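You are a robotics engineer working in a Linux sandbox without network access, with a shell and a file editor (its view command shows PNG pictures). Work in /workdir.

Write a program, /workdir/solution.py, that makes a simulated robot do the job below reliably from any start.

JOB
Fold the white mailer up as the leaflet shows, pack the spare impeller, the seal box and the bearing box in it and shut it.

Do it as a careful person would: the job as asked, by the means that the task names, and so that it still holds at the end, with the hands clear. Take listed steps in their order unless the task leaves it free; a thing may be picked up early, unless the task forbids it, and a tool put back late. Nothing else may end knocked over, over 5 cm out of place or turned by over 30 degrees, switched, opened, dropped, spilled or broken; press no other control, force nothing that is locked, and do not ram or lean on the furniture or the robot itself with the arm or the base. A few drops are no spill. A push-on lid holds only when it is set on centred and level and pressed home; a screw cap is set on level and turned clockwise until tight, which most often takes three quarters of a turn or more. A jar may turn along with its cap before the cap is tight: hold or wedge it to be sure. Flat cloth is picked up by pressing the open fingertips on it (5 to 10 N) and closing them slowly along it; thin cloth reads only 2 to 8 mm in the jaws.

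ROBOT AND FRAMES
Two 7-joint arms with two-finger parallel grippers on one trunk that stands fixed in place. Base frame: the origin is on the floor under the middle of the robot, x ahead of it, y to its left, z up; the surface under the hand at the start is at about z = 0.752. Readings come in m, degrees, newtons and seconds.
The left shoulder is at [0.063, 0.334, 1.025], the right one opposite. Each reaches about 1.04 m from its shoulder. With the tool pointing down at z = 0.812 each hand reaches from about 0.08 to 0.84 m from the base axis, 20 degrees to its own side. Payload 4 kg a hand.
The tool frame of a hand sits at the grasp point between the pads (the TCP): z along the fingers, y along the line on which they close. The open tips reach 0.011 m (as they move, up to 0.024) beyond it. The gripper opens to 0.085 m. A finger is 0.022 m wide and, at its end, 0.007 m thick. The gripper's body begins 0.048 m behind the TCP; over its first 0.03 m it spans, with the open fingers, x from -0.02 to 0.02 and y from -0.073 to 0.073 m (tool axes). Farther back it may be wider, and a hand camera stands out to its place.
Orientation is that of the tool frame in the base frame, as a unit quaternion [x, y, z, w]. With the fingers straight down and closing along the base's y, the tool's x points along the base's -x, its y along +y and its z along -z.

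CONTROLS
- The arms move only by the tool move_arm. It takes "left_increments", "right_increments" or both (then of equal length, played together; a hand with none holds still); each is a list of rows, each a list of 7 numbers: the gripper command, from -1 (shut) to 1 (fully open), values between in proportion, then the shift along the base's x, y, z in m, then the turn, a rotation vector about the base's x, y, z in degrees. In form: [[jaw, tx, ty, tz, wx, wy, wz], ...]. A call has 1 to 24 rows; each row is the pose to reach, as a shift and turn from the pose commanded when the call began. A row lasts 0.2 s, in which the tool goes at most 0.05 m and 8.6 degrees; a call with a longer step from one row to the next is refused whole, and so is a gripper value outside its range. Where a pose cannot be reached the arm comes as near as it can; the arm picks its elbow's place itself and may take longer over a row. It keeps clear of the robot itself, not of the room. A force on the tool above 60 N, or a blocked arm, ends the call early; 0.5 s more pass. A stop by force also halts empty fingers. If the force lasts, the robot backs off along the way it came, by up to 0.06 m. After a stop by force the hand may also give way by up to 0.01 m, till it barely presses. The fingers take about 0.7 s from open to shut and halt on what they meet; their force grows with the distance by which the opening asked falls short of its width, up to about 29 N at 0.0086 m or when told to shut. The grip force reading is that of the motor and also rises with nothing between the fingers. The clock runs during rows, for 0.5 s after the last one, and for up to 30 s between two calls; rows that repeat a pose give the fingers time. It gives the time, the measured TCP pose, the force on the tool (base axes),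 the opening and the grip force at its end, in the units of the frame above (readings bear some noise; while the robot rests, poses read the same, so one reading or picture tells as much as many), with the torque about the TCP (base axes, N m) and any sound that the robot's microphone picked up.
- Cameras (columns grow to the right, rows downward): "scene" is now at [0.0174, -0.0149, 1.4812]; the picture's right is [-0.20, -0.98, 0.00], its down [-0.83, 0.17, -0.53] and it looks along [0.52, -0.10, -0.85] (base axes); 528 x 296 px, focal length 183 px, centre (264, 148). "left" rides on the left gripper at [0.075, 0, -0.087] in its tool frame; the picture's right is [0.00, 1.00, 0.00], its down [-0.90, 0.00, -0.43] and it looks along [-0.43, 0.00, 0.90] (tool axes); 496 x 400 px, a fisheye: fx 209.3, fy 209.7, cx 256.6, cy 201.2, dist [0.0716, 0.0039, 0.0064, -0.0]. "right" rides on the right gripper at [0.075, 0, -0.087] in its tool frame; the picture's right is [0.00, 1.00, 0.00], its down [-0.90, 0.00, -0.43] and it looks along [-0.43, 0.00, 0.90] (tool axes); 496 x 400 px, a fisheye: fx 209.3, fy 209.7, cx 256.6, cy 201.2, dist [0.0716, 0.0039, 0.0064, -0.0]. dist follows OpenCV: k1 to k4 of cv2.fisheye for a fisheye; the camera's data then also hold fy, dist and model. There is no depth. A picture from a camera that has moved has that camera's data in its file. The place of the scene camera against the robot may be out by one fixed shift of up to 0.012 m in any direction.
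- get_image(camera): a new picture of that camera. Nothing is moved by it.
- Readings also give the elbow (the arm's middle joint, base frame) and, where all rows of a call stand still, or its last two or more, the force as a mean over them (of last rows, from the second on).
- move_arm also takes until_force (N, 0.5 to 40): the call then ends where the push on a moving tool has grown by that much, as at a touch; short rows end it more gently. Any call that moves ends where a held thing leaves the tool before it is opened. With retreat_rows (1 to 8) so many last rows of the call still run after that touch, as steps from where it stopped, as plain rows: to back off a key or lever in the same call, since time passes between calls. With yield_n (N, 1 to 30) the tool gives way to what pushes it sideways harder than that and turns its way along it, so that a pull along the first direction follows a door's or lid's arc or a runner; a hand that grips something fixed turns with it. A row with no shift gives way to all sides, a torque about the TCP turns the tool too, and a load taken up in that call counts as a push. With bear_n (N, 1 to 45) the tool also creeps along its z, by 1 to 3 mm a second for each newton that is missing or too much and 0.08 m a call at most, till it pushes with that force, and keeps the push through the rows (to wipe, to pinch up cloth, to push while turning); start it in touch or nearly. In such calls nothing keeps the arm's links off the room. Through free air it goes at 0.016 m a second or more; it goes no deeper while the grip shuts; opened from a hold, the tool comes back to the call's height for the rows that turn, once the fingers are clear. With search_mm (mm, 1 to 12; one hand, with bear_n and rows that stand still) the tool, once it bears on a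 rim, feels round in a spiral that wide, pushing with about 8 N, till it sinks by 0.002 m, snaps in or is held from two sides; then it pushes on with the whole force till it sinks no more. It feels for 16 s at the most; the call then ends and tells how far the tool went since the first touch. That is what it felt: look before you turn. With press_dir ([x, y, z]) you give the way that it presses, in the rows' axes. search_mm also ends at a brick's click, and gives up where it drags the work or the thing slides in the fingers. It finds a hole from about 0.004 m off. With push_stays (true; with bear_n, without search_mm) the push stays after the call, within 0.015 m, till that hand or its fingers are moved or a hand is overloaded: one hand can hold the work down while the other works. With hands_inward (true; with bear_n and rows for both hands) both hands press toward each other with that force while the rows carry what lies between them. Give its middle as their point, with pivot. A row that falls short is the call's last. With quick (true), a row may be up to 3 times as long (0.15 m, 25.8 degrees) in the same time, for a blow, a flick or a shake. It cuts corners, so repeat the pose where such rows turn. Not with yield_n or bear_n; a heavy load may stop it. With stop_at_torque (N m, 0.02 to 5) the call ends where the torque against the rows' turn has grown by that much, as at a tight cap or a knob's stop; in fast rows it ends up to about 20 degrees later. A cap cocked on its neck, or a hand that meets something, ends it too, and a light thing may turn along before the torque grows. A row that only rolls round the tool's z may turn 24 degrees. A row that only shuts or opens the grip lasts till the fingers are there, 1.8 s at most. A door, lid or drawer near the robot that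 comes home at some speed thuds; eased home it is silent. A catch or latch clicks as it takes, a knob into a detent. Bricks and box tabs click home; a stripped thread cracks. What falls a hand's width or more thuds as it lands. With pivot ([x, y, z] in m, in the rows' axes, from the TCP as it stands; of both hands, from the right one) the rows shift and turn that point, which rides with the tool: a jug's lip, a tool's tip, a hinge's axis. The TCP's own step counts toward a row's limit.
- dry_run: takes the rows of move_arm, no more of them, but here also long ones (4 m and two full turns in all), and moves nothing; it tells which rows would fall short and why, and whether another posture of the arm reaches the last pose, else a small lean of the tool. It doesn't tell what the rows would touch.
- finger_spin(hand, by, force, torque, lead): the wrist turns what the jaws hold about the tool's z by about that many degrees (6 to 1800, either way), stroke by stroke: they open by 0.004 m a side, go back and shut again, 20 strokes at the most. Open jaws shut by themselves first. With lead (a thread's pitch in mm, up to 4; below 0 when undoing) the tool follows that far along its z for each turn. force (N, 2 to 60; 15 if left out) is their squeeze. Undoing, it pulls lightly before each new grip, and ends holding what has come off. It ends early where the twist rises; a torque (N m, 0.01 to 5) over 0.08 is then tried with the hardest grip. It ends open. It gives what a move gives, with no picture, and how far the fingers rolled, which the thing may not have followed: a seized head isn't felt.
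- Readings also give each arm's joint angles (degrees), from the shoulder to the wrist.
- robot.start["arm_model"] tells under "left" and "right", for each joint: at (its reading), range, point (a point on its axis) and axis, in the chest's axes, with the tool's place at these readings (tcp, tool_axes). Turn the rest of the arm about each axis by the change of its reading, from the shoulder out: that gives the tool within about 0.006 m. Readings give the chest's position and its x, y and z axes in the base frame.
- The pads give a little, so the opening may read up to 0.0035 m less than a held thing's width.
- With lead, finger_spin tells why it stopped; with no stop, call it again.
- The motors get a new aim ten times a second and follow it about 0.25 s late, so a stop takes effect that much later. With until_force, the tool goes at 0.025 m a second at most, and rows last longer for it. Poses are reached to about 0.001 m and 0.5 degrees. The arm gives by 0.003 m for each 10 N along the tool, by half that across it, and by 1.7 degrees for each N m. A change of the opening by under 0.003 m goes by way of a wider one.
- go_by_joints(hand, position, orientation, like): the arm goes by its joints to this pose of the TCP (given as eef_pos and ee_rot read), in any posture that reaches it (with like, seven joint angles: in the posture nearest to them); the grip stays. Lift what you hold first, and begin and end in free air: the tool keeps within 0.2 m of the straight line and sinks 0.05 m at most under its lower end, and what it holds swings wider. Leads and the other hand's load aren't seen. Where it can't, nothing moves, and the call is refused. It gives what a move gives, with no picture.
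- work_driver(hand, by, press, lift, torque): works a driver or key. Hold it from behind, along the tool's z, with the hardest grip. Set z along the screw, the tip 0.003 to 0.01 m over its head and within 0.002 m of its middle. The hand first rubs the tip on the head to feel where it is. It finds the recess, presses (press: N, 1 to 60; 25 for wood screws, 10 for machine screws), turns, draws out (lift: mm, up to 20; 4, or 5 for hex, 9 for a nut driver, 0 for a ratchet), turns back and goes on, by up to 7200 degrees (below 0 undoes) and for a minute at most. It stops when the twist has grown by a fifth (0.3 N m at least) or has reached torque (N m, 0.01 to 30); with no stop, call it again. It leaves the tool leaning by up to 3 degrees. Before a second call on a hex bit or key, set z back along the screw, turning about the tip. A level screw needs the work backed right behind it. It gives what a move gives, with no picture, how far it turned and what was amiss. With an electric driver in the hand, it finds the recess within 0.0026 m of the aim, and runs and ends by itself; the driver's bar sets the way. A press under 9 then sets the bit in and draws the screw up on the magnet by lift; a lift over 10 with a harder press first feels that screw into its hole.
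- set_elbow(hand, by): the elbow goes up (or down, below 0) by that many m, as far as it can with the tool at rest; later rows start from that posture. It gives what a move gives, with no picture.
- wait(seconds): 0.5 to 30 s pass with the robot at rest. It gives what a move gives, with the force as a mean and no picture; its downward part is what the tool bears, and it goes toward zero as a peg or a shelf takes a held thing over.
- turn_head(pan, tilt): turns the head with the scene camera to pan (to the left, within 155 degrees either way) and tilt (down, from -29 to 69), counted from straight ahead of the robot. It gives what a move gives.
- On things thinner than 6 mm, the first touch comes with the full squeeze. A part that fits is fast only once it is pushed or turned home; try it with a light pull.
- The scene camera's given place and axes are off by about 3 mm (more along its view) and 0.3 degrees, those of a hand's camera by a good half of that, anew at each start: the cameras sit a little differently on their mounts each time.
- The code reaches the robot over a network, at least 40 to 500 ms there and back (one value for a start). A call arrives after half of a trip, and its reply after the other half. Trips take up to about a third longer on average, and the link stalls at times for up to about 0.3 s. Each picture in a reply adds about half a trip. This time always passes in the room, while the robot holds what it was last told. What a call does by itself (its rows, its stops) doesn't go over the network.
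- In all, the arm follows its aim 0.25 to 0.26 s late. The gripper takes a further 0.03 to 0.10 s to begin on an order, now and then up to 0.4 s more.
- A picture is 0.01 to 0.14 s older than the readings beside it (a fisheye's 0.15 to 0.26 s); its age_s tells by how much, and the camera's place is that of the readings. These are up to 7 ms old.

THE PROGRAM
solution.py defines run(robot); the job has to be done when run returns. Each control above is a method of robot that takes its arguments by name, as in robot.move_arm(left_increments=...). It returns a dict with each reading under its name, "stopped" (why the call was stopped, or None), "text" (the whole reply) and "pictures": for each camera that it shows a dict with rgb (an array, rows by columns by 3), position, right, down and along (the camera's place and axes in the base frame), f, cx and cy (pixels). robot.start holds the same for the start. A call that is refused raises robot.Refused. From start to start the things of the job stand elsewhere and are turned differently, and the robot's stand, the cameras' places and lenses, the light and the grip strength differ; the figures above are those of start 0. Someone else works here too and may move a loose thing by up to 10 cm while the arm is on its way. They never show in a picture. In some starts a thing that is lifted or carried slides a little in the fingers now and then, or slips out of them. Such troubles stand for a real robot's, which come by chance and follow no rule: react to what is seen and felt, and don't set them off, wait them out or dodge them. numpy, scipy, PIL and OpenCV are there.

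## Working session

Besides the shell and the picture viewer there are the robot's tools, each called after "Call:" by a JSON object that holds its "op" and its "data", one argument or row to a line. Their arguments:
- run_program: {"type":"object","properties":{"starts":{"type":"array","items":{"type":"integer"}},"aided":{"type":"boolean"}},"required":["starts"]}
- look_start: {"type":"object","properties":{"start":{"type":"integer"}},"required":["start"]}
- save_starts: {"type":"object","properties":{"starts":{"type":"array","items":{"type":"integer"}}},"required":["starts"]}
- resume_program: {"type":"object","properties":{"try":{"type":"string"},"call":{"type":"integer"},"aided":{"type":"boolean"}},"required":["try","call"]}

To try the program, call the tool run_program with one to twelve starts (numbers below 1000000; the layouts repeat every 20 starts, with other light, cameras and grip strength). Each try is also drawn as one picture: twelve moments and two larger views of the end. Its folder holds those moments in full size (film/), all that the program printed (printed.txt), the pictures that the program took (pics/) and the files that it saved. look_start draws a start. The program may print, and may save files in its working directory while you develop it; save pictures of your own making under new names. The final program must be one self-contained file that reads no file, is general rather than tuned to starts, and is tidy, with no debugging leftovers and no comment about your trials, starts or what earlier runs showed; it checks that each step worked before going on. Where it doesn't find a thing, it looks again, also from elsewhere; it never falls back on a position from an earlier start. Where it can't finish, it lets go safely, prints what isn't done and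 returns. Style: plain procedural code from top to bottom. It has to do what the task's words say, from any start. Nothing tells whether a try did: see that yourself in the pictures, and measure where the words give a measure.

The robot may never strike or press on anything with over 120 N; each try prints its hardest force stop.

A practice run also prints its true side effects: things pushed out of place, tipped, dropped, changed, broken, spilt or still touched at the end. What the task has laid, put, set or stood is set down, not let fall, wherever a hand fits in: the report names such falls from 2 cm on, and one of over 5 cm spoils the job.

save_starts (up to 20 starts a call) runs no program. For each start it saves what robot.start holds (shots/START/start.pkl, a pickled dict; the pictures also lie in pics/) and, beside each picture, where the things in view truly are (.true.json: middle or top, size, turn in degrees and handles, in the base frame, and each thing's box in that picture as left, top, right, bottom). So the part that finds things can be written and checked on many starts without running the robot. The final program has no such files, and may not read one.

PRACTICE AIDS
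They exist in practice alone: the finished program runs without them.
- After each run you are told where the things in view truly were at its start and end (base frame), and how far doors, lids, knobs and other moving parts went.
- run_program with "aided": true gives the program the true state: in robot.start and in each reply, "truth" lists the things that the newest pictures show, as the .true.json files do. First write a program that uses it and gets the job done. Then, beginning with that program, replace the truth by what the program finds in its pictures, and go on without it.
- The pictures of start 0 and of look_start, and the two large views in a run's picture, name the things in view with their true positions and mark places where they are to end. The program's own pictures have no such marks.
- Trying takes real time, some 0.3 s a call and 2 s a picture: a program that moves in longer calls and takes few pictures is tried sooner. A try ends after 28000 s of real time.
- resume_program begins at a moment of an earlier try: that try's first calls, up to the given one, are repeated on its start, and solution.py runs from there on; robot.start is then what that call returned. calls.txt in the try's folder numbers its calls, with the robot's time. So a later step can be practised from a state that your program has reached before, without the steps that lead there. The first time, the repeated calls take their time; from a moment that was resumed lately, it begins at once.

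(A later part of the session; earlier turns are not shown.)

View /tmp/inside.png

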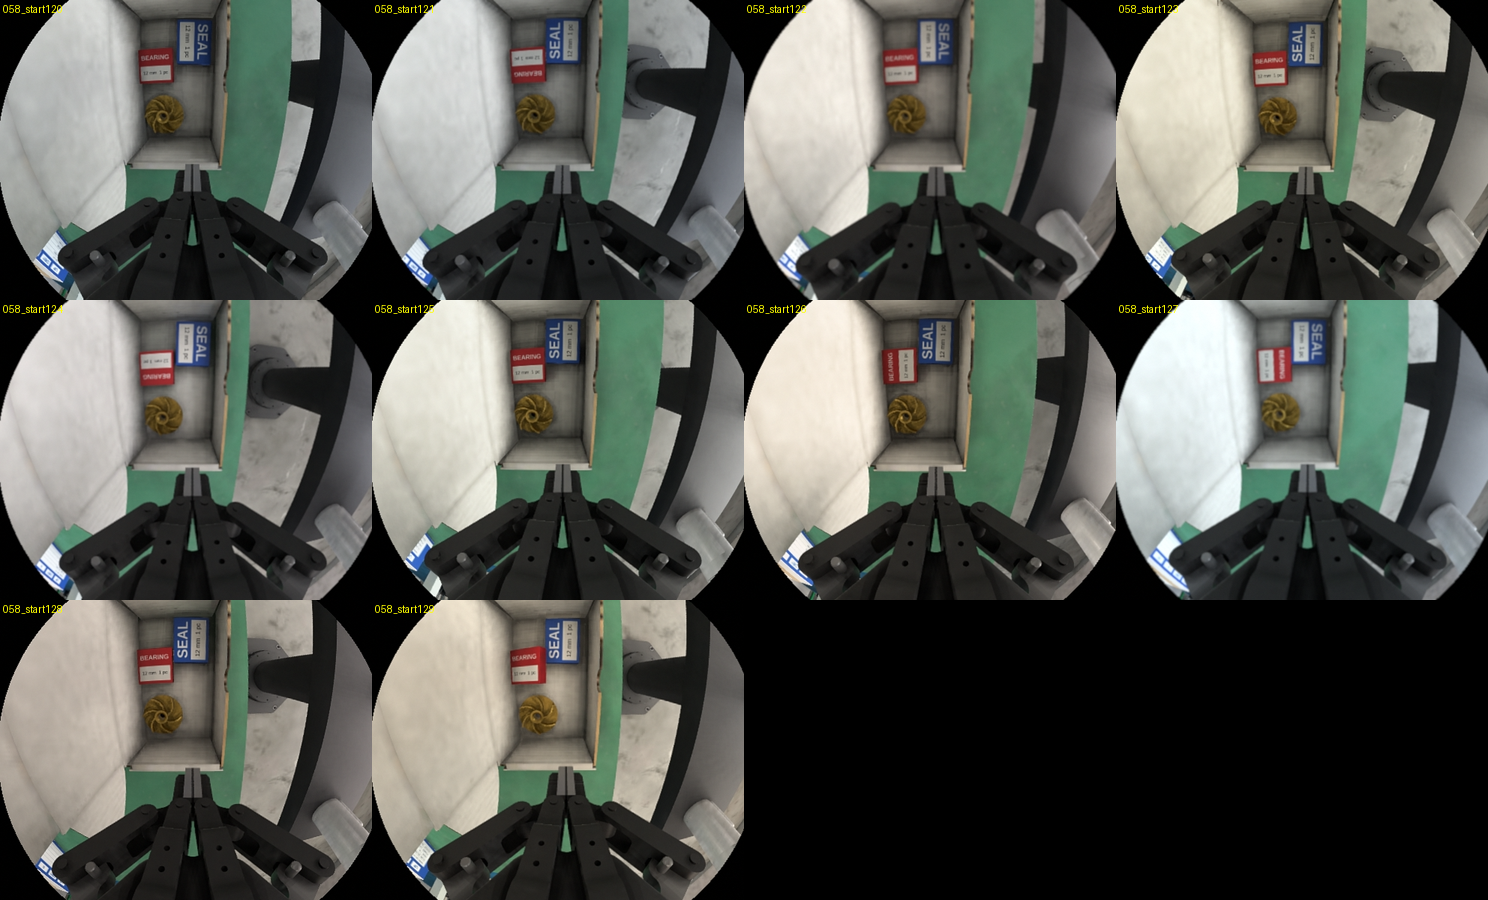

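Call:
{"op": "run_program", "data": {
  "starts": [130,131,132,133,134,135,136,137,138,139]
}}

```text
start 130: the program ran to its end; ended at 693 s after 343 calls; force stops 0; side effects: none; picture: runs/059_start130/film.png
truly, at the start (base frame, m): white mailer middle [0.38, 0.057, 0.753], turned -81.0 degrees; spare impeller middle [0.453, 0.419, 0.76], turned 121.0 degrees; white mailer inside top [0.384, 0.057, 0.755], turned -81.0 degrees; seal box middle [0.3, -0.147, 0.76], turned -68.0 degrees; bearing box middle [0.473, -0.325, 0.76], turned 37.0 degrees; white mailer right inner wall middle [0.414, -0.152, 0.753], turned to 0.0 degrees (shut 90.0, open 0.0); white mailer right wall top middle [0.408, -0.113, 0.753], turned to 0.0 degrees (shut 90.0, open 0.0); white mailer right outer wall middle [0.401, -0.073, 0.753], turned to -0.0 degrees (shut 90.0, open 0.0); white mailer right back ear middle [0.485, -0.04, 0.753], turned to 0.0 degrees (shut 90.0, open 0.0); white mailer right lid wing middle [0.571, -0.023, 0.753], turned to 0.0 degrees (shut 90.0, open 0.0); white mailer left back ear middle [0.448, 0.182, 0.753], turned to 0.0 degrees (shut 90.0, open 0.0); white mailer left outer wall middle [0.359, 0.186, 0.753], turned to -0.0 degrees (shut 90.0, open 0.0); white mailer left wall top middle [0.352, 0.226, 0.753], turned to 0.0 degrees (shut 90.0, open 0.0); white mailer right front ear middle [0.312, -0.069, 0.753], turned to -0.0 degrees (shut 90.0, open 0.0); white mailer left inner wall middle [0.346, 0.266, 0.753], turned to 0.0 degrees (shut 90.0, open 0.0); white mailer left lid wing middle [0.535, 0.193, 0.753], turned to 0.0 degrees (shut 90.0, open 0.0)
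truly, at the end (base frame, m): white mailer right wall top middle [0.39, -0.09, 0.829], turned to 90.2 degrees (shut 90.0, open 0.0); white mailer left wall top middle [0.392, 0.091, 0.828], turned to 91.1 degrees (shut 90.0, open 0.0); white mailer right outer wall middle [0.39, -0.093, 0.791], turned to 89.6 degrees (shut 90.0, open 0.0); white mailer right lid wing middle [0.393, -0.081, 0.799], turned to 91.7 degrees (shut 90.0, open 0.0); white mailer left outer wall middle [0.392, 0.094, 0.791], turned to 89.6 degrees (shut 90.0, open 0.0); white mailer right inner wall middle [0.39, -0.086, 0.792], turned to 89.2 degrees (shut 90.0, open 0.0); white mailer left inner wall middle [0.391, 0.087, 0.792], turned to 88.4 degrees (shut 90.0, open 0.0); white mailer lid middle [0.391, 0.0, 0.826], turned to 91.6 degrees (shut 90.0, open 0.0); white mailer back wall middle [0.442, 0.0, 0.791], turned to 91.0 degrees (shut 90.0, open 0.0); white mailer tuck flap middle [0.342, 0.001, 0.79], turned to 88.0 degrees (shut 90.0, open 0.0); white mailer front wall middle [0.339, 0.001, 0.791], turned to 89.3 degrees (shut 90.0, open 0.0); leaflet middle [0.805, 0.032, 0.885], turned -89.0 degrees
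truly, parts that move: white mailer right inner wall turns from 90 (shut) to 0 (open) degrees: 0 at the start, 0 to 102.2 on the way, 89.2 at the end; white mailer right wall top turns from 90 (shut) to 0 (open) degrees: 0 at the start, 0 to 92.3 on the way, 90.2 at the end; white mailer right outer wall turns from 90 (shut) to 0 (open) degrees: -0 at the start, -0 to 90.4 on the way, 89.6 at the end; white mailer right back ear turns from 90 (shut) to 0 (open) degrees: 0 at the start, -27.8 to 156 on the way, 89.5 at the end; white mailer right lid wing turns from 90 (shut) to 0 (open) degrees: 0 at the start, 0 to 161.3 on the way, 91.7 at the end; white mailer left back ear turns from 90 (shut) to 0 (open) degrees: 0 at the start, -27.8 to 153.2 on the way, 89.5 at the end; white mailer left outer wall turns from 90 (shut) to 0 (open) degrees: -0 at the start, -0.1 to 90.4 on the way, 89.6 at the end; white mailer left wall top turns from 90 (shut) to 0 (open) degrees: 0 at the start, 0 to 92.2 on the way, 91.1 at the end
the mailer is folded, packed and shut

start 131: the program ran to its end; ended at 775 s after 384 calls; force stops 0; side effects: none; picture: runs/059_start131/film.png
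truly, at the start (base frame, m): white mailer middle [0.48, 0.093, 0.753], turned -85.0 degrees; spare impeller middle [0.386, 0.295, 0.76], turned 116.0 degrees; white mailer inside top [0.484, 0.093, 0.755], turned -85.0 degrees; seal box middle [0.481, -0.277, 0.76], turned -112.0 degrees; bearing box middle [0.672, -0.181, 0.76], turned 63.0 degrees; white mailer right inner wall middle [0.497, -0.119, 0.753], turned to 0.0 degrees (shut 90.0, open 0.0); white mailer left wall top middle [0.467, 0.264, 0.753], turned to 0.0 degrees (shut 90.0, open 0.0); white mailer left inner wall middle [0.464, 0.304, 0.753], turned to 0.0 degrees (shut 90.0, open 0.0); white mailer left outer wall middle [0.47, 0.223, 0.753], turned to -0.0 degrees (shut 90.0, open 0.0); white mailer right wall top middle [0.494, -0.079, 0.753], turned to 0.0 degrees (shut 90.0, open 0.0); white mailer left back ear middle [0.559, 0.212, 0.753], turned to 0.0 degrees (shut 90.0, open 0.0); white mailer left front ear middle [0.384, 0.198, 0.753], turned to -0.0 degrees (shut 90.0, open 0.0); white mailer right outer wall middle [0.491, -0.038, 0.753], turned to -0.0 degrees (shut 90.0, open 0.0); white mailer right front ear middle [0.402, -0.027, 0.753], turned to -0.0 degrees (shut 90.0, open 0.0); white mailer right back ear middle [0.577, -0.013, 0.753], turned to 0.0 degrees (shut 90.0, open 0.0); white mailer left lid wing middle [0.646, 0.216, 0.753], turned to 0.0 degrees (shut 90.0, open 0.0)
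truly, at the end (base frame, m): white mailer left wall top middle [0.427, 0.092, 0.828], turned to 92.7 degrees (shut 90.0, open 0.0); white mailer right wall top middle [0.426, -0.088, 0.828], turned to 91.5 degrees (shut 90.0, open 0.0); white mailer left outer wall middle [0.427, 0.096, 0.791], turned to 89.6 degrees (shut 90.0, open 0.0); white mailer right outer wall middle [0.426, -0.091, 0.791], turned to 89.6 degrees (shut 90.0, open 0.0); white mailer left inner wall middle [0.427, 0.089, 0.792], turned to 86.8 degrees (shut 90.0, open 0.0); white mailer right lid wing middle [0.429, -0.08, 0.799], turned to 90.1 degrees (shut 90.0, open 0.0); white mailer right inner wall middle [0.426, -0.084, 0.792], turned to 88.0 degrees (shut 90.0, open 0.0); white mailer left front ear middle [0.397, 0.093, 0.79], turned to 89.4 degrees (shut 90.0, open 0.0); white mailer lid middle [0.427, 0.002, 0.826], turned to 91.6 degrees (shut 90.0, open 0.0); white mailer back wall middle [0.477, 0.002, 0.791], turned to 91.0 degrees (shut 90.0, open 0.0); white mailer tuck flap middle [0.377, 0.003, 0.79], turned to 88.0 degrees (shut 90.0, open 0.0); white mailer front wall middle [0.374, 0.003, 0.791], turned to 88.5 degrees (shut 90.0, open 0.0)
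truly, parts that move: white mailer right inner wall turns from 90 (shut) to 0 (open) degrees: 0 at the start, 0 to 108 on the way, 88 at the end; white mailer left wall top turns from 90 (shut) to 0 (open) degrees: 0 at the start, 0 to 94.4 on the way, 92.7 at the end; white mailer left inner wall turns from 90 (shut) to 0 (open) degrees: 0 at the start, 0 to 111.7 on the way, 86.8 at the end; white mailer left outer wall turns from 90 (shut) to 0 (open) degrees: -0 at the start, -0.1 to 90.4 on the way, 89.6 at the end; white mailer right wall top turns from 90 (shut) to 0 (open) degrees: 0 at the start, 0 to 93.5 on the way, 91.5 at the end; white mailer left back ear turns from 90 (shut) to 0 (open) degrees: 0 at the start, -27.8 to 156.9 on the way, 89.5 at the end; white mailer left front ear turns from 90 (shut) to 0 (open) degrees: -0 at the start, -28.6 to 155 on the way, 89.4 at the end; white mailer right outer wall turns from 90 (shut) to 0 (open) degrees: -0 at the start, -0 to 90.3 on the way, 89.6 at the end
trying again, because the bearing box has moved
the mailer is folded, packed and shut

start 132: the program ran to its end; ended at 665 s after 343 calls; force stops 0; side effects: none; picture: runs/059_start132/film.png
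truly, at the start (base frame, m): white mailer middle [0.571, -0.079, 0.753], turned -115.0 degrees; spare impeller middle [0.501, 0.196, 0.76], turned -3.0 degrees; white mailer inside top [0.575, -0.08, 0.755], turned -115.0 degrees; seal box middle [0.603, -0.322, 0.76], turned -113.0 degrees; bearing box middle [0.692, -0.365, 0.76], turned -114.0 degrees; white mailer right inner wall middle [0.482, -0.271, 0.753], turned to 0.0 degrees (shut 90.0, open 0.0); white mailer left front ear middle [0.539, 0.061, 0.753], turned to -0.0 degrees (shut 90.0, open 0.0); white mailer right wall top middle [0.499, -0.234, 0.753], turned to 0.0 degrees (shut 90.0, open 0.0); white mailer right lid wing middle [0.684, -0.252, 0.753], turned to 0.0 degrees (shut 90.0, open 0.0); white mailer right back ear middle [0.603, -0.218, 0.753], turned to 0.0 degrees (shut 90.0, open 0.0); white mailer left outer wall middle [0.626, 0.04, 0.753], turned to -0.0 degrees (shut 90.0, open 0.0); white mailer left wall top middle [0.643, 0.077, 0.753], turned to 0.0 degrees (shut 90.0, open 0.0); white mailer front wall middle [0.49, -0.041, 0.753], turned to -0.0 degrees (shut 90.0, open 0.0); white mailer right outer wall middle [0.516, -0.197, 0.753], turned to -0.0 degrees (shut 90.0, open 0.0); white mailer left inner wall middle [0.66, 0.114, 0.753], turned to 0.0 degrees (shut 90.0, open 0.0); white mailer left back ear middle [0.698, -0.013, 0.753], turned to 0.0 degrees (shut 90.0, open 0.0)
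truly, at the end (base frame, m): white mailer right wall top middle [0.524, -0.09, 0.829], turned to 89.6 degrees (shut 90.0, open 0.0); white mailer left wall top middle [0.532, 0.09, 0.828], turned to 90.8 degrees (shut 90.0, open 0.0); white mailer right outer wall middle [0.523, -0.094, 0.791], turned to 89.6 degrees (shut 90.0, open 0.0); white mailer left outer wall middle [0.532, 0.093, 0.791], turned to 89.6 degrees (shut 90.0, open 0.0); white mailer right lid wing middle [0.527, -0.082, 0.799], turned to 90.2 degrees (shut 90.0, open 0.0); white mailer right inner wall middle [0.524, -0.086, 0.792], turned to 89.8 degrees (shut 90.0, open 0.0); white mailer left inner wall middle [0.531, 0.086, 0.792], turned to 88.7 degrees (shut 90.0, open 0.0); white mailer lid middle [0.528, 0.0, 0.826], turned to 91.6 degrees (shut 90.0, open 0.0); white mailer back wall middle [0.578, -0.002, 0.791], turned to 91.0 degrees (shut 90.0, open 0.0); white mailer tuck flap middle [0.479, 0.002, 0.79], turned to 88.0 degrees (shut 90.0, open 0.0); white mailer front wall middle [0.476, 0.002, 0.791], turned to 89.3 degrees (shut 90.0, open 0.0)
truly, parts that move: white mailer right inner wall turns from 90 (shut) to 0 (open) degrees: 0 at the start, 0 to 115.1 on the way, 89.8 at the end; white mailer left front ear turns from 90 (shut) to 0 (open) degrees: -0 at the start, -28.8 to 155.7 on the way, 89.5 at the end; white mailer right wall top turns from 90 (shut) to 0 (open) degrees: 0 at the start, 0 to 92.4 on the way, 89.6 at the end; white mailer right lid wing turns from 90 (shut) to 0 (open) degrees: 0 at the start, 0 to 159.4 on the way, 90.2 at the end; white mailer right back ear turns from 90 (shut) to 0 (open) degrees: 0 at the start, -25.2 to 153 on the way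, 89.5 at the end; white mailer left outer wall turns from 90 (shut) to 0 (open) degrees: -0 at the start, -0.1 to 90.3 on the way, 89.6 at the end; white mailer left wall top turns from 90 (shut) to 0 (open) degrees: 0 at the start, -0.1 to 92.2 on the way, 90.8 at the end; white mailer front wall turns from 90 (shut) to 0 (open) degrees: -0 at the start, -3 to 147.5 on the way, 89.3 at the end
the mailer is folded, packed and shut

start 133: the program ran to its end; ended at 791 s after 428 calls; force stops 0; side effects: none; picture: runs/059_start133/film.png
truly, at the start (base frame, m): white mailer middle [0.544, -0.063, 0.753], turned -83.0 degrees; spare impeller middle [0.63, 0.398, 0.76], turned -8.0 degrees; white mailer inside top [0.548, -0.063, 0.755], turned -83.0 degrees; seal box middle [0.749, -0.305, 0.76], turned -163.0 degrees; bearing box middle [0.477, -0.266, 0.76], turned -71.0 degrees; white mailer left front ear middle [0.443, 0.038, 0.753], turned to -0.0 degrees (shut 90.0, open 0.0); white mailer left wall top middle [0.523, 0.107, 0.753], turned to 0.0 degrees (shut 90.0, open 0.0); white mailer left inner wall middle [0.518, 0.147, 0.753], turned to 0.0 degrees (shut 90.0, open 0.0); white mailer left outer wall middle [0.528, 0.067, 0.753], turned to -0.0 degrees (shut 90.0, open 0.0); white mailer right front ear middle [0.471, -0.186, 0.753], turned to -0.0 degrees (shut 90.0, open 0.0); white mailer right inner wall middle [0.57, -0.274, 0.753], turned to 0.0 degrees (shut 90.0, open 0.0); white mailer right wall top middle [0.565, -0.234, 0.753], turned to 0.0 degrees (shut 90.0, open 0.0); white mailer right outer wall middle [0.56, -0.193, 0.753], turned to -0.0 degrees (shut 90.0, open 0.0); white mailer left back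 ear middle [0.617, 0.059, 0.753], turned to 0.0 degrees (shut 90.0, open 0.0); white mailer front wall middle [0.456, -0.074, 0.753], turned to -0.0 degrees (shut 90.0, open 0.0); white mailer back wall middle [0.632, -0.053, 0.753], turned to -0.0 degrees (shut 90.0, open 0.0)
truly, at the end (base frame, m): white mailer left wall top middle [0.528, 0.084, 0.828], turned to 91.2 degrees (shut 90.0, open 0.0); white mailer right wall top middle [0.525, -0.097, 0.829], turned to 90.1 degrees (shut 90.0, open 0.0); white mailer left outer wall middle [0.528, 0.087, 0.791], turned to 89.6 degrees (shut 90.0, open 0.0); white mailer right outer wall middle [0.525, -0.1, 0.791], turned to 89.6 degrees (shut 90.0, open 0.0); white mailer right lid wing middle [0.528, -0.089, 0.799], turned to 89.2 degrees (shut 90.0, open 0.0); white mailer left inner wall middle [0.528, 0.08, 0.792], turned to 88.3 degrees (shut 90.0, open 0.0); white mailer right inner wall middle [0.525, -0.093, 0.792], turned to 89.3 degrees (shut 90.0, open 0.0); white mailer lid middle [0.527, -0.006, 0.826], turned to 91.6 degrees (shut 90.0, open 0.0); white mailer back wall middle [0.577, -0.007, 0.791], turned to 91.0 degrees (shut 90.0, open 0.0); white mailer tuck flap middle [0.477, -0.006, 0.79], turned to 88.0 degrees (shut 90.0, open 0.0); white mailer front wall middle [0.474, -0.006, 0.791], turned to 89.3 degrees (shut 90.0, open 0.0)
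truly, parts that move: white mailer left front ear turns from 90 (shut) to 0 (open) degrees: -0 at the start, -27.9 to 158.1 on the way, 89.5 at the end; white mailer left wall top turns from 90 (shut) to 0 (open) degrees: 0 at the start, 0 to 92.7 on the way, 91.2 at the end; white mailer left inner wall turns from 90 (shut) to 0 (open) degrees: 0 at the start, 0 to 109.1 on the way, 88.3 at the end; white mailer left outer wall turns from 90 (shut) to 0 (open) degrees: -0 at the start, -0.1 to 90.3 on the way, 89.6 at the end; white mailer right front ear turns from 90 (shut) to 0 (open) degrees: -0 at the start, -27.9 to 156.8 on the way, 89.5 at the end; white mailer right inner wall turns from 90 (shut) to 0 (open) degrees: 0 at the start, 0 to 110.5 on the way, 89.3 at the end; white mailer right wall top turns from 90 (shut) to 0 (open) degrees: 0 at the start, 0 to 92.7 on the way, 90.1 at the end; white mailer right outer wall turns from 90 (shut) to 0 (open) degrees: -0 at the start, -0 to 90.3 on the way, 89.6 at the end
looking again, because stopped in row 3 (left hand): the held thing left the tool; the commanded pose is now the measured one
looking again, because stopped in row 1 (left hand): the held thing left the tool; the commanded pose is now the measured one
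looking again, because stopped in row 5 (left hand): the held thing left the tool; the commanded pose is now the measured one
the mailer is folded, packed and shut

start 134: the program ran to its end; ended at 764 s after 357 calls; force stops 0; side effects: none; picture: runs/059_start134/film.png
truly, at the start (base frame, m): white mailer middle [0.436, -0.028, 0.753], turned -81.0 degrees; spare impeller middle [0.352, 0.368, 0.76], turned 37.0 degrees; white mailer inside top [0.44, -0.027, 0.755], turned -81.0 degrees; seal box middle [0.596, -0.29, 0.76], turned -121.0 degrees; bearing box middle [0.35, -0.283, 0.76], turned 121.0 degrees; white mailer right inner wall middle [0.469, -0.237, 0.753], turned to 0.0 degrees (shut 90.0, open 0.0); white mailer right wall top middle [0.463, -0.197, 0.753], turned to 0.0 degrees (shut 90.0, open 0.0); white mailer right outer wall middle [0.457, -0.157, 0.753], turned to -0.0 degrees (shut 90.0, open 0.0); white mailer right back ear middle [0.54, -0.125, 0.753], turned to 0.0 degrees (shut 90.0, open 0.0); white mailer right front ear middle [0.367, -0.153, 0.753], turned to -0.0 degrees (shut 90.0, open 0.0); white mailer right lid wing middle [0.626, -0.109, 0.753], turned to 0.0 degrees (shut 90.0, open 0.0); white mailer left outer wall middle [0.416, 0.102, 0.753], turned to -0.0 degrees (shut 90.0, open 0.0); white mailer left wall top middle [0.409, 0.142, 0.753], turned to 0.0 degrees (shut 90.0, open 0.0); white mailer left back ear middle [0.505, 0.097, 0.753], turned to 0.0 degrees (shut 90.0, open 0.0); white mailer back wall middle [0.524, -0.014, 0.753], turned to -0.0 degrees (shut 90.0, open 0.0); white mailer left inner wall middle [0.403, 0.181, 0.753], turned to 0.0 degrees (shut 90.0, open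 0.0)
truly, at the end (base frame, m): white mailer left wall top middle [0.444, 0.09, 0.828], turned to 91.4 degrees (shut 90.0, open 0.0); white mailer right wall top middle [0.443, -0.09, 0.828], turned to 90.6 degrees (shut 90.0, open 0.0); white mailer left outer wall middle [0.444, 0.093, 0.791], turned to 89.6 degrees (shut 90.0, open 0.0); white mailer right outer wall middle [0.443, -0.094, 0.791], turned to 89.6 degrees (shut 90.0, open 0.0); white mailer right lid wing middle [0.446, -0.082, 0.799], turned to 90.1 degrees (shut 90.0, open 0.0); white mailer left inner wall middle [0.444, 0.086, 0.792], turned to 88.1 degrees (shut 90.0, open 0.0); white mailer right inner wall middle [0.443, -0.087, 0.792], turned to 88.9 degrees (shut 90.0, open 0.0); white mailer lid middle [0.444, 0.0, 0.826], turned to 91.6 degrees (shut 90.0, open 0.0); white mailer back wall middle [0.494, 0.0, 0.791], turned to 91.0 degrees (shut 90.0, open 0.0); white mailer tuck flap middle [0.395, 0.0, 0.79], turned to 88.0 degrees (shut 90.0, open 0.0); white mailer front wall middle [0.391, 0.0, 0.791], turned to 89.3 degrees (shut 90.0, open 0.0); leaflet middle [0.861, 0.022, 0.885], turned -88.0 degrees
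truly, parts that move: white mailer right inner wall turns from 90 (shut) to 0 (open) degrees: 0 at the start, 0 to 110.5 on the way, 88.9 at the end; white mailer right wall top turns from 90 (shut) to 0 (open) degrees: 0 at the start, 0 to 92.6 on the way, 90.6 at the end; white mailer right outer wall turns from 90 (shut) to 0 (open) degrees: -0 at the start, -0 to 90.4 on the way, 89.6 at the end; white mailer right back ear turns from 90 (shut) to 0 (open) degrees: 0 at the start, -26.6 to 156.4 on the way, 89.5 at the end; white mailer right front ear turns from 90 (shut) to 0 (open) degrees: -0 at the start, -26.6 to 155.8 on the way, 89.5 at the end; white mailer right lid wing turns from 90 (shut) to 0 (open) degrees: 0 at the start, 0 to 157.6 on the way, 90.1 at the end; white mailer left outer wall turns from 90 (shut) to 0 (open) degrees: -0 at the start, -0.1 to 90.3 on the way, 89.6 at the end; white mailer left wall top turns from 90 (shut) to 0 (open) degrees: 0 at the start, 0 to 92.6 on the way, 91.4 at the end
looking again, because the bearing box has moved
the mailer is folded, packed and shut

start 135: the program ran to its end; ended at 634 s after 363 calls; force stops 0; side effects: none; picture: runs/059_start135/film.png
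truly, at the start (base frame, m): white mailer middle [0.465, 0.067, 0.753], turned -59.0 degrees; spare impeller middle [0.418, 0.339, 0.76], turned -18.0 degrees; white mailer inside top [0.468, 0.069, 0.755], turned -59.0 degrees; seal box middle [0.494, -0.325, 0.76], turned 54.0 degrees; bearing box middle [0.435, -0.219, 0.76], turned -146.0 degrees; white mailer left back ear middle [0.481, 0.209, 0.753], turned to 0.0 degrees (shut 90.0, open 0.0); white mailer right inner wall middle [0.574, -0.114, 0.753], turned to 0.0 degrees (shut 90.0, open 0.0); white mailer left lid wing middle [0.558, 0.252, 0.753], turned to 0.0 degrees (shut 90.0, open 0.0); white mailer right wall top middle [0.554, -0.08, 0.753], turned to 0.0 degrees (shut 90.0, open 0.0); white mailer right front ear middle [0.448, -0.074, 0.753], turned to -0.0 degrees (shut 90.0, open 0.0); white mailer left outer wall middle [0.397, 0.179, 0.753], turned to -0.0 degrees (shut 90.0, open 0.0); white mailer left wall top middle [0.376, 0.214, 0.753], turned to 0.0 degrees (shut 90.0, open 0.0); white mailer left inner wall middle [0.355, 0.249, 0.753], turned to 0.0 degrees (shut 90.0, open 0.0); white mailer right outer wall middle [0.532, -0.045, 0.753], turned to -0.0 degrees (shut 90.0, open 0.0); white mailer back wall middle [0.541, 0.113, 0.753], turned to -0.0 degrees (shut 90.0, open 0.0); white mailer lid middle [0.616, 0.159, 0.753], turned to -0.0 degrees (shut 90.0, open 0.0)
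truly, at the end (base frame, m): white mailer middle [0.426, 0.001, 0.753], turned -89.0 degrees; white mailer right wall top middle [0.428, -0.089, 0.829], turned to 89.2 degrees (shut 90.0, open 0.0); white mailer left wall top middle [0.425, 0.091, 0.829], turned to 90.0 degrees (shut 90.0, open 0.0); white mailer right outer wall middle [0.428, -0.093, 0.791], turned to 89.6 degrees (shut 90.0, open 0.0); white mailer left outer wall middle [0.425, 0.094, 0.791], turned to 89.6 degrees (shut 90.0, open 0.0); white mailer right lid wing middle [0.431, -0.081, 0.799], turned to 89.7 degrees (shut 90.0, open 0.0); white mailer right inner wall middle [0.428, -0.086, 0.792], turned to 90.2 degrees (shut 90.0, open 0.0); white mailer left inner wall middle [0.425, 0.087, 0.792], turned to 89.4 degrees (shut 90.0, open 0.0); white mailer lid middle [0.427, 0.001, 0.826], turned to 91.6 degrees (shut 90.0, open 0.0); white mailer back wall middle [0.477, 0.002, 0.791], turned to 91.0 degrees (shut 90.0, open 0.0); white mailer tuck flap middle [0.378, 0.0, 0.79], turned to 88.0 degrees (shut 90.0, open 0.0); white mailer front wall middle [0.374, 0.0, 0.791], turned to 89.3 degrees (shut 90.0, open 0.0)
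truly, parts that move: white mailer left back ear turns from 90 (shut) to 0 (open) degrees: 0 at the start, -26.7 to 153.9 on the way, 89.5 at the end; white mailer right inner wall turns from 90 (shut) to 0 (open) degrees: 0 at the start, 0 to 103.1 on the way, 90.2 at the end; white mailer left lid wing turns from 90 (shut) to 0 (open) degrees: 0 at the start, 0 to 159.2 on the way, 89.8 at the end; white mailer right wall top turns from 90 (shut) to 0 (open) degrees: 0 at the start, 0 to 92.2 on the way, 89.2 at the end; white mailer right front ear turns from 90 (shut) to 0 (open) degrees: -0 at the start, -27.9 to 157 on the way, 89.5 at the end; white mailer left outer wall turns from 90 (shut) to 0 (open) degrees: -0 at the start, -0.1 to 90.4 on the way, 89.6 at the end; white mailer left wall top turns from 90 (shut) to 0 (open) degrees: 0 at the start, -0.1 to 91.4 on the way, 90 at the end; white mailer left inner wall turns from 90 (shut) to 0 (open) degrees: 0 at the start, 0 to 109.4 on the way, 89.4 at the end
trying again, because the spare impeller is not in the fingers
the mailer is folded, packed and shut

start 136: the program ran to its end; ended at 669 s after 353 calls; force stops 0; side effects: none; picture: runs/059_start136/film.png
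truly, at the start (base frame, m): white mailer middle [0.38, -0.139, 0.753], turned -89.0 degrees; spare impeller middle [0.522, 0.282, 0.76], turned -109.0 degrees; white mailer inside top [0.384, -0.139, 0.755], turned -89.0 degrees; seal box middle [0.483, -0.567, 0.76], turned 126.0 degrees; bearing box middle [0.51, -0.374, 0.76], turned 4.0 degrees; white mailer left outer wall middle [0.378, -0.008, 0.753], turned to -0.0 degrees (shut 90.0, open 0.0); white mailer left wall top middle [0.377, 0.033, 0.753], turned to 0.0 degrees (shut 90.0, open 0.0); white mailer left inner wall middle [0.376, 0.072, 0.753], turned to 0.0 degrees (shut 90.0, open 0.0); white mailer left front ear middle [0.29, -0.028, 0.753], turned to -0.0 degrees (shut 90.0, open 0.0); white mailer left back ear middle [0.465, -0.025, 0.753], turned to 0.0 degrees (shut 90.0, open 0.0); white mailer front wall middle [0.292, -0.141, 0.753], turned to -0.0 degrees (shut 90.0, open 0.0); white mailer back wall middle [0.47, -0.137, 0.753], turned to -0.0 degrees (shut 90.0, open 0.0); white mailer left lid wing middle [0.553, -0.026, 0.753], turned to 0.0 degrees (shut 90.0, open 0.0); white mailer right inner wall middle [0.385, -0.351, 0.753], turned to 0.0 degrees (shut 90.0, open 0.0); white mailer right wall top middle [0.384, -0.311, 0.753], turned to 0.0 degrees (shut 90.0, open 0.0); white mailer lid middle [0.557, -0.135, 0.753], turned to -0.0 degrees (shut 90.0, open 0.0)
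truly, at the end (base frame, m): white mailer middle [0.448, 0.0, 0.753], turned -93.0 degrees; white mailer left wall top middle [0.452, 0.09, 0.829], turned to 89.8 degrees (shut 90.0, open 0.0); white mailer right wall top middle [0.444, -0.09, 0.829], turned to 88.9 degrees (shut 90.0, open 0.0); white mailer left outer wall middle [0.452, 0.093, 0.791], turned to 89.6 degrees (shut 90.0, open 0.0); white mailer right outer wall middle [0.444, -0.094, 0.791], turned to 89.6 degrees (shut 90.0, open 0.0); white mailer right lid wing middle [0.447, -0.082, 0.799], turned to 89.6 degrees (shut 90.0, open 0.0); white mailer left inner wall middle [0.452, 0.086, 0.792], turned to 89.6 degrees (shut 90.0, open 0.0); white mailer right inner wall middle [0.444, -0.086, 0.792], turned to 90.5 degrees (shut 90.0, open 0.0); white mailer lid middle [0.448, 0.0, 0.826], turned to 91.6 degrees (shut 90.0, open 0.0); white mailer back wall middle [0.499, -0.003, 0.791], turned to 91.0 degrees (shut 90.0, open 0.0); white mailer tuck flap middle [0.399, 0.002, 0.79], turned to 88.0 degrees (shut 90.0, open 0.0); white mailer front wall middle [0.396, 0.002, 0.791], turned to 89.3 degrees (shut 90.0, open 0.0); leaflet middle [0.849, -0.115, 0.885], turned -90.0 degrees
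truly, parts that move: white mailer left outer wall turns from 90 (shut) to 0 (open) degrees: -0 at the start, -0.1 to 90.4 on the way, 89.6 at the end; white mailer left wall top turns from 90 (shut) to 0 (open) degrees: 0 at the start, 0 to 90.6 on the way, 89.8 at the end; white mailer left inner wall turns from 90 (shut) to 0 (open) degrees: 0 at the start, 0 to 109.3 on the way, 89.6 at the end; white mailer left front ear turns from 90 (shut) to 0 (open) degrees: -0 at the start, -37.2 to 159 on the way, 89.5 at the end; white mailer left back ear turns from 90 (shut) to 0 (open) degrees: 0 at the start, -24.9 to 153.4 on the way, 89.5 at the end; white mailer front wall turns from 90 (shut) to 0 (open) degrees: -0 at the start, -0 to 149.4 on the way, 89.3 at the end; white mailer back wall turns from 90 (shut) to 0 (open) degrees: -0 at the start, -0 to 146.8 on the way, 91 at the end; white mailer left lid wing turns from 90 (shut) to 0 (open) degrees: 0 at the start, -0.5 to 160.1 on the way, 90.5 at the end
trying again, because stopped in row 3 (left hand): the held thing left the tool; the commanded pose is now the measured one
the mailer is folded, packed and shut

start 137: the program ran to its end; ended at 884 s after 447 calls; force stops 0; side effects: none; picture: runs/059_start137/film.png
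truly, at the start (base frame, m): white mailer middle [0.559, -0.032, 0.753], turned -120.0 degrees; spare impeller middle [0.512, 0.337, 0.76], turned -50.0 degrees; white mailer inside top [0.563, -0.034, 0.755], turned -120.0 degrees; seal box middle [0.563, -0.266, 0.76], turned -25.0 degrees; bearing box middle [0.612, -0.338, 0.76], turned 88.0 degrees; white mailer left front ear middle [0.539, 0.109, 0.753], turned to -0.0 degrees (shut 90.0, open 0.0); white mailer left wall top middle [0.644, 0.117, 0.753], turned to 0.0 degrees (shut 90.0, open 0.0); white mailer left outer wall middle [0.624, 0.082, 0.753], turned to -0.0 degrees (shut 90.0, open 0.0); white mailer left inner wall middle [0.664, 0.152, 0.753], turned to 0.0 degrees (shut 90.0, open 0.0); white mailer front wall middle [0.482, 0.011, 0.753], turned to -0.0 degrees (shut 90.0, open 0.0); white mailer right inner wall middle [0.455, -0.216, 0.753], turned to 0.0 degrees (shut 90.0, open 0.0); white mailer left back ear middle [0.691, 0.023, 0.753], turned to 0.0 degrees (shut 90.0, open 0.0); white mailer right wall top middle [0.475, -0.182, 0.753], turned to 0.0 degrees (shut 90.0, open 0.0); white mailer right outer wall middle [0.495, -0.146, 0.753], turned to -0.0 degrees (shut 90.0, open 0.0); white mailer right back ear middle [0.58, -0.174, 0.753], turned to 0.0 degrees (shut 90.0, open 0.0); white mailer right front ear middle [0.428, -0.087, 0.753], turned to -0.0 degrees (shut 90.0, open 0.0)
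truly, at the end (base frame, m): white mailer middle [0.531, 0.001, 0.753], turned -92.0 degrees; spare impeller middle [0.555, 0.048, 0.763], turned -89.0 degrees; white mailer inside top [0.535, 0.0, 0.755], turned -92.0 degrees; seal box middle [0.548, -0.322, 0.76], turned -25.0 degrees; bearing box middle [0.612, -0.339, 0.76], turned 88.0 degrees; white mailer right lid wing middle [0.592, -0.111, 0.877], turned to 1.1 degrees (shut 90.0, open 0.0); white mailer left lid wing middle [0.6, 0.108, 0.877], turned to 0.9 degrees (shut 90.0, open 0.0); white mailer tuck flap middle [0.605, -0.002, 0.961], turned to 1.0 degrees (shut 90.0, open 0.0); white mailer left wall top middle [0.535, 0.091, 0.829], turned to 89.8 degrees (shut 90.0, open 0.0); white mailer right wall top middle [0.528, -0.09, 0.829], turned to 88.9 degrees (shut 90.0, open 0.0); white mailer lid middle [0.597, -0.002, 0.878], turned to 0.5 degrees (shut 90.0, open 0.0); white mailer right back ear middle [0.561, -0.091, 0.792], turned to 89.4 degrees (shut 90.0, open 0.0); white mailer left back ear middle [0.567, 0.089, 0.792], turned to 89.4 degrees (shut 90.0, open 0.0); white mailer left outer wall middle [0.535, 0.094, 0.791], turned to 89.6 degrees (shut 90.0, open 0.0); white mailer right outer wall middle [0.528, -0.093, 0.791], turned to 89.6 degrees (shut 90.0, open 0.0); white mailer right inner wall middle [0.528, -0.086, 0.792], turned to 90.5 degrees (shut 90.0, open 0.0)
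truly, parts that move: white mailer left front ear turns from 90 (shut) to 0 (open) degrees: -0 at the start, -27.9 to 155 on the way, 89.5 at the end; white mailer left wall top turns from 90 (shut) to 0 (open) degrees: 0 at the start, 0 to 90.7 on the way, 89.8 at the end; white mailer left outer wall turns from 90 (shut) to 0 (open) degrees: -0 at the start, -0.1 to 90.3 on the way, 89.6 at the end; white mailer left inner wall turns from 90 (shut) to 0 (open) degrees: 0 at the start, 0 to 108.1 on the way, 89.7 at the end; white mailer front wall turns from 90 (shut) to 0 (open) degrees: -0 at the start, -2.6 to 147.3 on the way, 89.6 at the end; white mailer right inner wall turns from 90 (shut) to 0 (open) degrees: 0 at the start, 0 to 110 on the way, 90.5 at the end; white mailer left back ear turns from 90 (shut) to 0 (open) degrees: 0 at the start, -24.5 to 156.5 on the way, 89.4 at the end; white mailer right wall top turns from 90 (shut) to 0 (open) degrees: 0 at the start, 0 to 90.5 on the way, 88.9 at the end
looking again, because the seal box is not in the middle of the fingers
looking again, because a finger came down on the seal box
looking again, because a finger came down on the seal box
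looking again, because a finger came down on the seal box
looking again, because a finger came down on the seal box
looking again, because a finger came down on the seal box
looking again, because a finger came down on the seal box
looking again, because a finger came down on the seal box
looking again, because a finger came down on the seal box
stopped, because not all parts could be packed; not done: packing, wings, lid

start 138: the program ran to its end; ended at 733 s after 355 calls; force stops 0; side effects: none; picture: runs/059_start138/film.png
truly, at the start (base frame, m): white mailer middle [0.478, -0.096, 0.753], turned -60.0 degrees; spare impeller middle [0.404, 0.302, 0.76], turned 168.0 degrees; white mailer inside top [0.482, -0.094, 0.755], turned -60.0 degrees; seal box middle [0.456, -0.386, 0.76], turned 143.0 degrees; bearing box middle [0.37, -0.273, 0.76], turned 36.0 degrees; white mailer left lid wing middle [0.576, 0.086, 0.753], turned to 0.0 degrees (shut 90.0, open 0.0); white mailer left back ear middle [0.498, 0.045, 0.753], turned to 0.0 degrees (shut 90.0, open 0.0); white mailer lid middle [0.631, -0.009, 0.753], turned to -0.0 degrees (shut 90.0, open 0.0); white mailer back wall middle [0.556, -0.052, 0.753], turned to -0.0 degrees (shut 90.0, open 0.0); white mailer left outer wall middle [0.413, 0.018, 0.753], turned to -0.0 degrees (shut 90.0, open 0.0); white mailer left wall top middle [0.393, 0.053, 0.753], turned to 0.0 degrees (shut 90.0, open 0.0); white mailer left inner wall middle [0.373, 0.088, 0.753], turned to 0.0 degrees (shut 90.0, open 0.0); white mailer tuck flap middle [0.704, 0.033, 0.753], turned to -0.0 degrees (shut 90.0, open 0.0); white mailer right inner wall middle [0.583, -0.28, 0.753], turned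 to 0.0 degrees (shut 90.0, open 0.0); white mailer right wall top middle [0.563, -0.245, 0.753], turned to 0.0 degrees (shut 90.0, open 0.0); white mailer right front ear middle [0.458, -0.238, 0.753], turned to -0.0 degrees (shut 90.0, open 0.0)
truly, at the end (base frame, m): white mailer middle [0.425, 0.002, 0.753], turned -89.0 degrees; white mailer left wall top middle [0.424, 0.092, 0.828], turned to 90.9 degrees (shut 90.0, open 0.0); white mailer right wall top middle [0.426, -0.089, 0.829], turned to 89.5 degrees (shut 90.0, open 0.0); white mailer left outer wall middle [0.424, 0.095, 0.791], turned to 89.6 degrees (shut 90.0, open 0.0); white mailer right outer wall middle [0.426, -0.092, 0.791], turned to 89.6 degrees (shut 90.0, open 0.0); white mailer right lid wing middle [0.429, -0.08, 0.799], turned to 90.0 degrees (shut 90.0, open 0.0); white mailer left inner wall middle [0.424, 0.088, 0.792], turned to 88.6 degrees (shut 90.0, open 0.0); white mailer right inner wall middle [0.426, -0.085, 0.792], turned to 89.9 degrees (shut 90.0, open 0.0); white mailer lid middle [0.425, 0.002, 0.826], turned to 91.6 degrees (shut 90.0, open 0.0); white mailer back wall middle [0.476, 0.002, 0.791], turned to 91.0 degrees (shut 90.0, open 0.0); white mailer tuck flap middle [0.376, 0.001, 0.79], turned to 88.0 degrees (shut 90.0, open 0.0); white mailer front wall middle [0.373, 0.001, 0.791], turned to 89.3 degrees (shut 90.0, open 0.0)
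truly, parts that move: white mailer left lid wing turns from 90 (shut) to 0 (open) degrees: 0 at the start, 0 to 159.3 on the way, 90.4 at the end; white mailer left back ear turns from 90 (shut) to 0 (open) degrees: 0 at the start, -27.4 to 155.3 on the way, 89.5 at the end; white mailer lid turns from 90 (shut) to 0 (open) degrees: -0 at the start, -30.4 to 91.6 on the way, 91.6 at the end; white mailer back wall turns from 90 (shut) to 0 (open) degrees: -0 at the start, -0 to 147.6 on the way, 91 at the end; white mailer left outer wall turns from 90 (shut) to 0 (open) degrees: -0 at the start, -0.1 to 90.4 on the way, 89.6 at the end; white mailer left wall top turns from 90 (shut) to 0 (open) degrees: 0 at the start, 0 to 91.9 on the way, 90.9 at the end; white mailer left inner wall turns from 90 (shut) to 0 (open) degrees: 0 at the start, 0 to 111 on the way, 88.6 at the end; white mailer tuck flap turns from 90 (shut) to 0 (open) degrees: -0 at the start, -0.9 to 111 on the way, 88 at the end
the mailer is folded, packed and shut

start 139: the program ran to its end; ended at 788 s after 381 calls; force stops 0; side effects: none; picture: runs/059_start139/film.png
truly, at the start (base frame, m): white mailer middle [0.544, 0.091, 0.753], turned -72.0 degrees; spare impeller middle [0.502, 0.396, 0.76], turned -73.0 degrees; white mailer inside top [0.548, 0.093, 0.755], turned -72.0 degrees; seal box middle [0.477, -0.303, 0.76], turned 53.0 degrees; bearing box middle [0.504, -0.16, 0.76], turned -177.0 degrees; white mailer right inner wall middle [0.608, -0.11, 0.753], turned to 0.0 degrees (shut 90.0, open 0.0); white mailer right wall top middle [0.596, -0.072, 0.753], turned to 0.0 degrees (shut 90.0, open 0.0); white mailer right front ear middle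 [0.495, -0.042, 0.753], turned to -0.0 degrees (shut 90.0, open 0.0); white mailer right outer wall middle [0.584, -0.033, 0.753], turned to -0.0 degrees (shut 90.0, open 0.0); white mailer left outer wall middle [0.505, 0.216, 0.753], turned to -0.0 degrees (shut 90.0, open 0.0); white mailer left wall top middle [0.492, 0.255, 0.753], turned to 0.0 degrees (shut 90.0, open 0.0); white mailer left inner wall middle [0.48, 0.293, 0.753], turned to 0.0 degrees (shut 90.0, open 0.0); white mailer left front ear middle [0.427, 0.173, 0.753], turned to -0.0 degrees (shut 90.0, open 0.0); white mailer left back ear middle [0.594, 0.225, 0.753], turned to 0.0 degrees (shut 90.0, open 0.0); white mailer right back ear middle [0.662, 0.01, 0.753], turned to 0.0 degrees (shut 90.0, open 0.0); white mailer front wall middle [0.46, 0.065, 0.753], turned to -0.0 degrees (shut 90.0, open 0.0)
truly, at the end (base frame, m): white mailer left wall top middle [0.486, 0.089, 0.829], turned to 89.9 degrees (shut 90.0, open 0.0); white mailer right wall top middle [0.485, -0.092, 0.829], turned to 89.2 degrees (shut 90.0, open 0.0); white mailer left outer wall middle [0.486, 0.092, 0.791], turned to 89.6 degrees (shut 90.0, open 0.0); white mailer right outer wall middle [0.485, -0.095, 0.791], turned to 89.6 degrees (shut 90.0, open 0.0); white mailer right lid wing middle [0.488, -0.083, 0.799], turned to 89.7 degrees (shut 90.0, open 0.0); white mailer left inner wall middle [0.486, 0.085, 0.792], turned to 89.5 degrees (shut 90.0, open 0.0); white mailer right inner wall middle [0.485, -0.088, 0.792], turned to 90.2 degrees (shut 90.0, open 0.0); white mailer lid middle [0.486, -0.001, 0.826], turned to 91.6 degrees (shut 90.0, open 0.0); white mailer back wall middle [0.537, -0.002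, 0.791], turned to 91.0 degrees (shut 90.0, open 0.0); white mailer tuck flap middle [0.437, -0.001, 0.79], turned to 88.0 degrees (shut 90.0, open 0.0); white mailer front wall middle [0.434, -0.001, 0.791], turned to 89.3 degrees (shut 90.0, open 0.0)
truly, parts that move: white mailer right inner wall turns from 90 (shut) to 0 (open) degrees: 0 at the start, 0 to 110 on the way, 90.2 at the end; white mailer right wall top turns from 90 (shut) to 0 (open) degrees: 0 at the start, 0 to 91.3 on the way, 89.2 at the end; white mailer right front ear turns from 90 (shut) to 0 (open) degrees: -0 at the start, -27.9 to 155 on the way, 89.5 at the end; white mailer right outer wall turns from 90 (shut) to 0 (open) degrees: -0 at the start, -0 to 90.3 on the way, 89.6 at the end; white mailer left outer wall turns from 90 (shut) to 0 (open) degrees: -0 at the start, -0.1 to 90.3 on the way, 89.6 at the end; white mailer left wall top turns from 90 (shut) to 0 (open) degrees: 0 at the start, 0 to 91.4 on the way, 89.9 at the end; white mailer left inner wall turns from 90 (shut) to 0 (open) degrees: 0 at the start, 0 to 110.8 on the way, 89.5 at the end; white mailer left front ear turns from 90 (shut) to 0 (open) degrees: -0 at the start, -27.9 to 159.2 on the way, 89.5 at the end
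looking again, because the bearing box is not in the middle of the fingers
the mailer is folded, packed and shut
```

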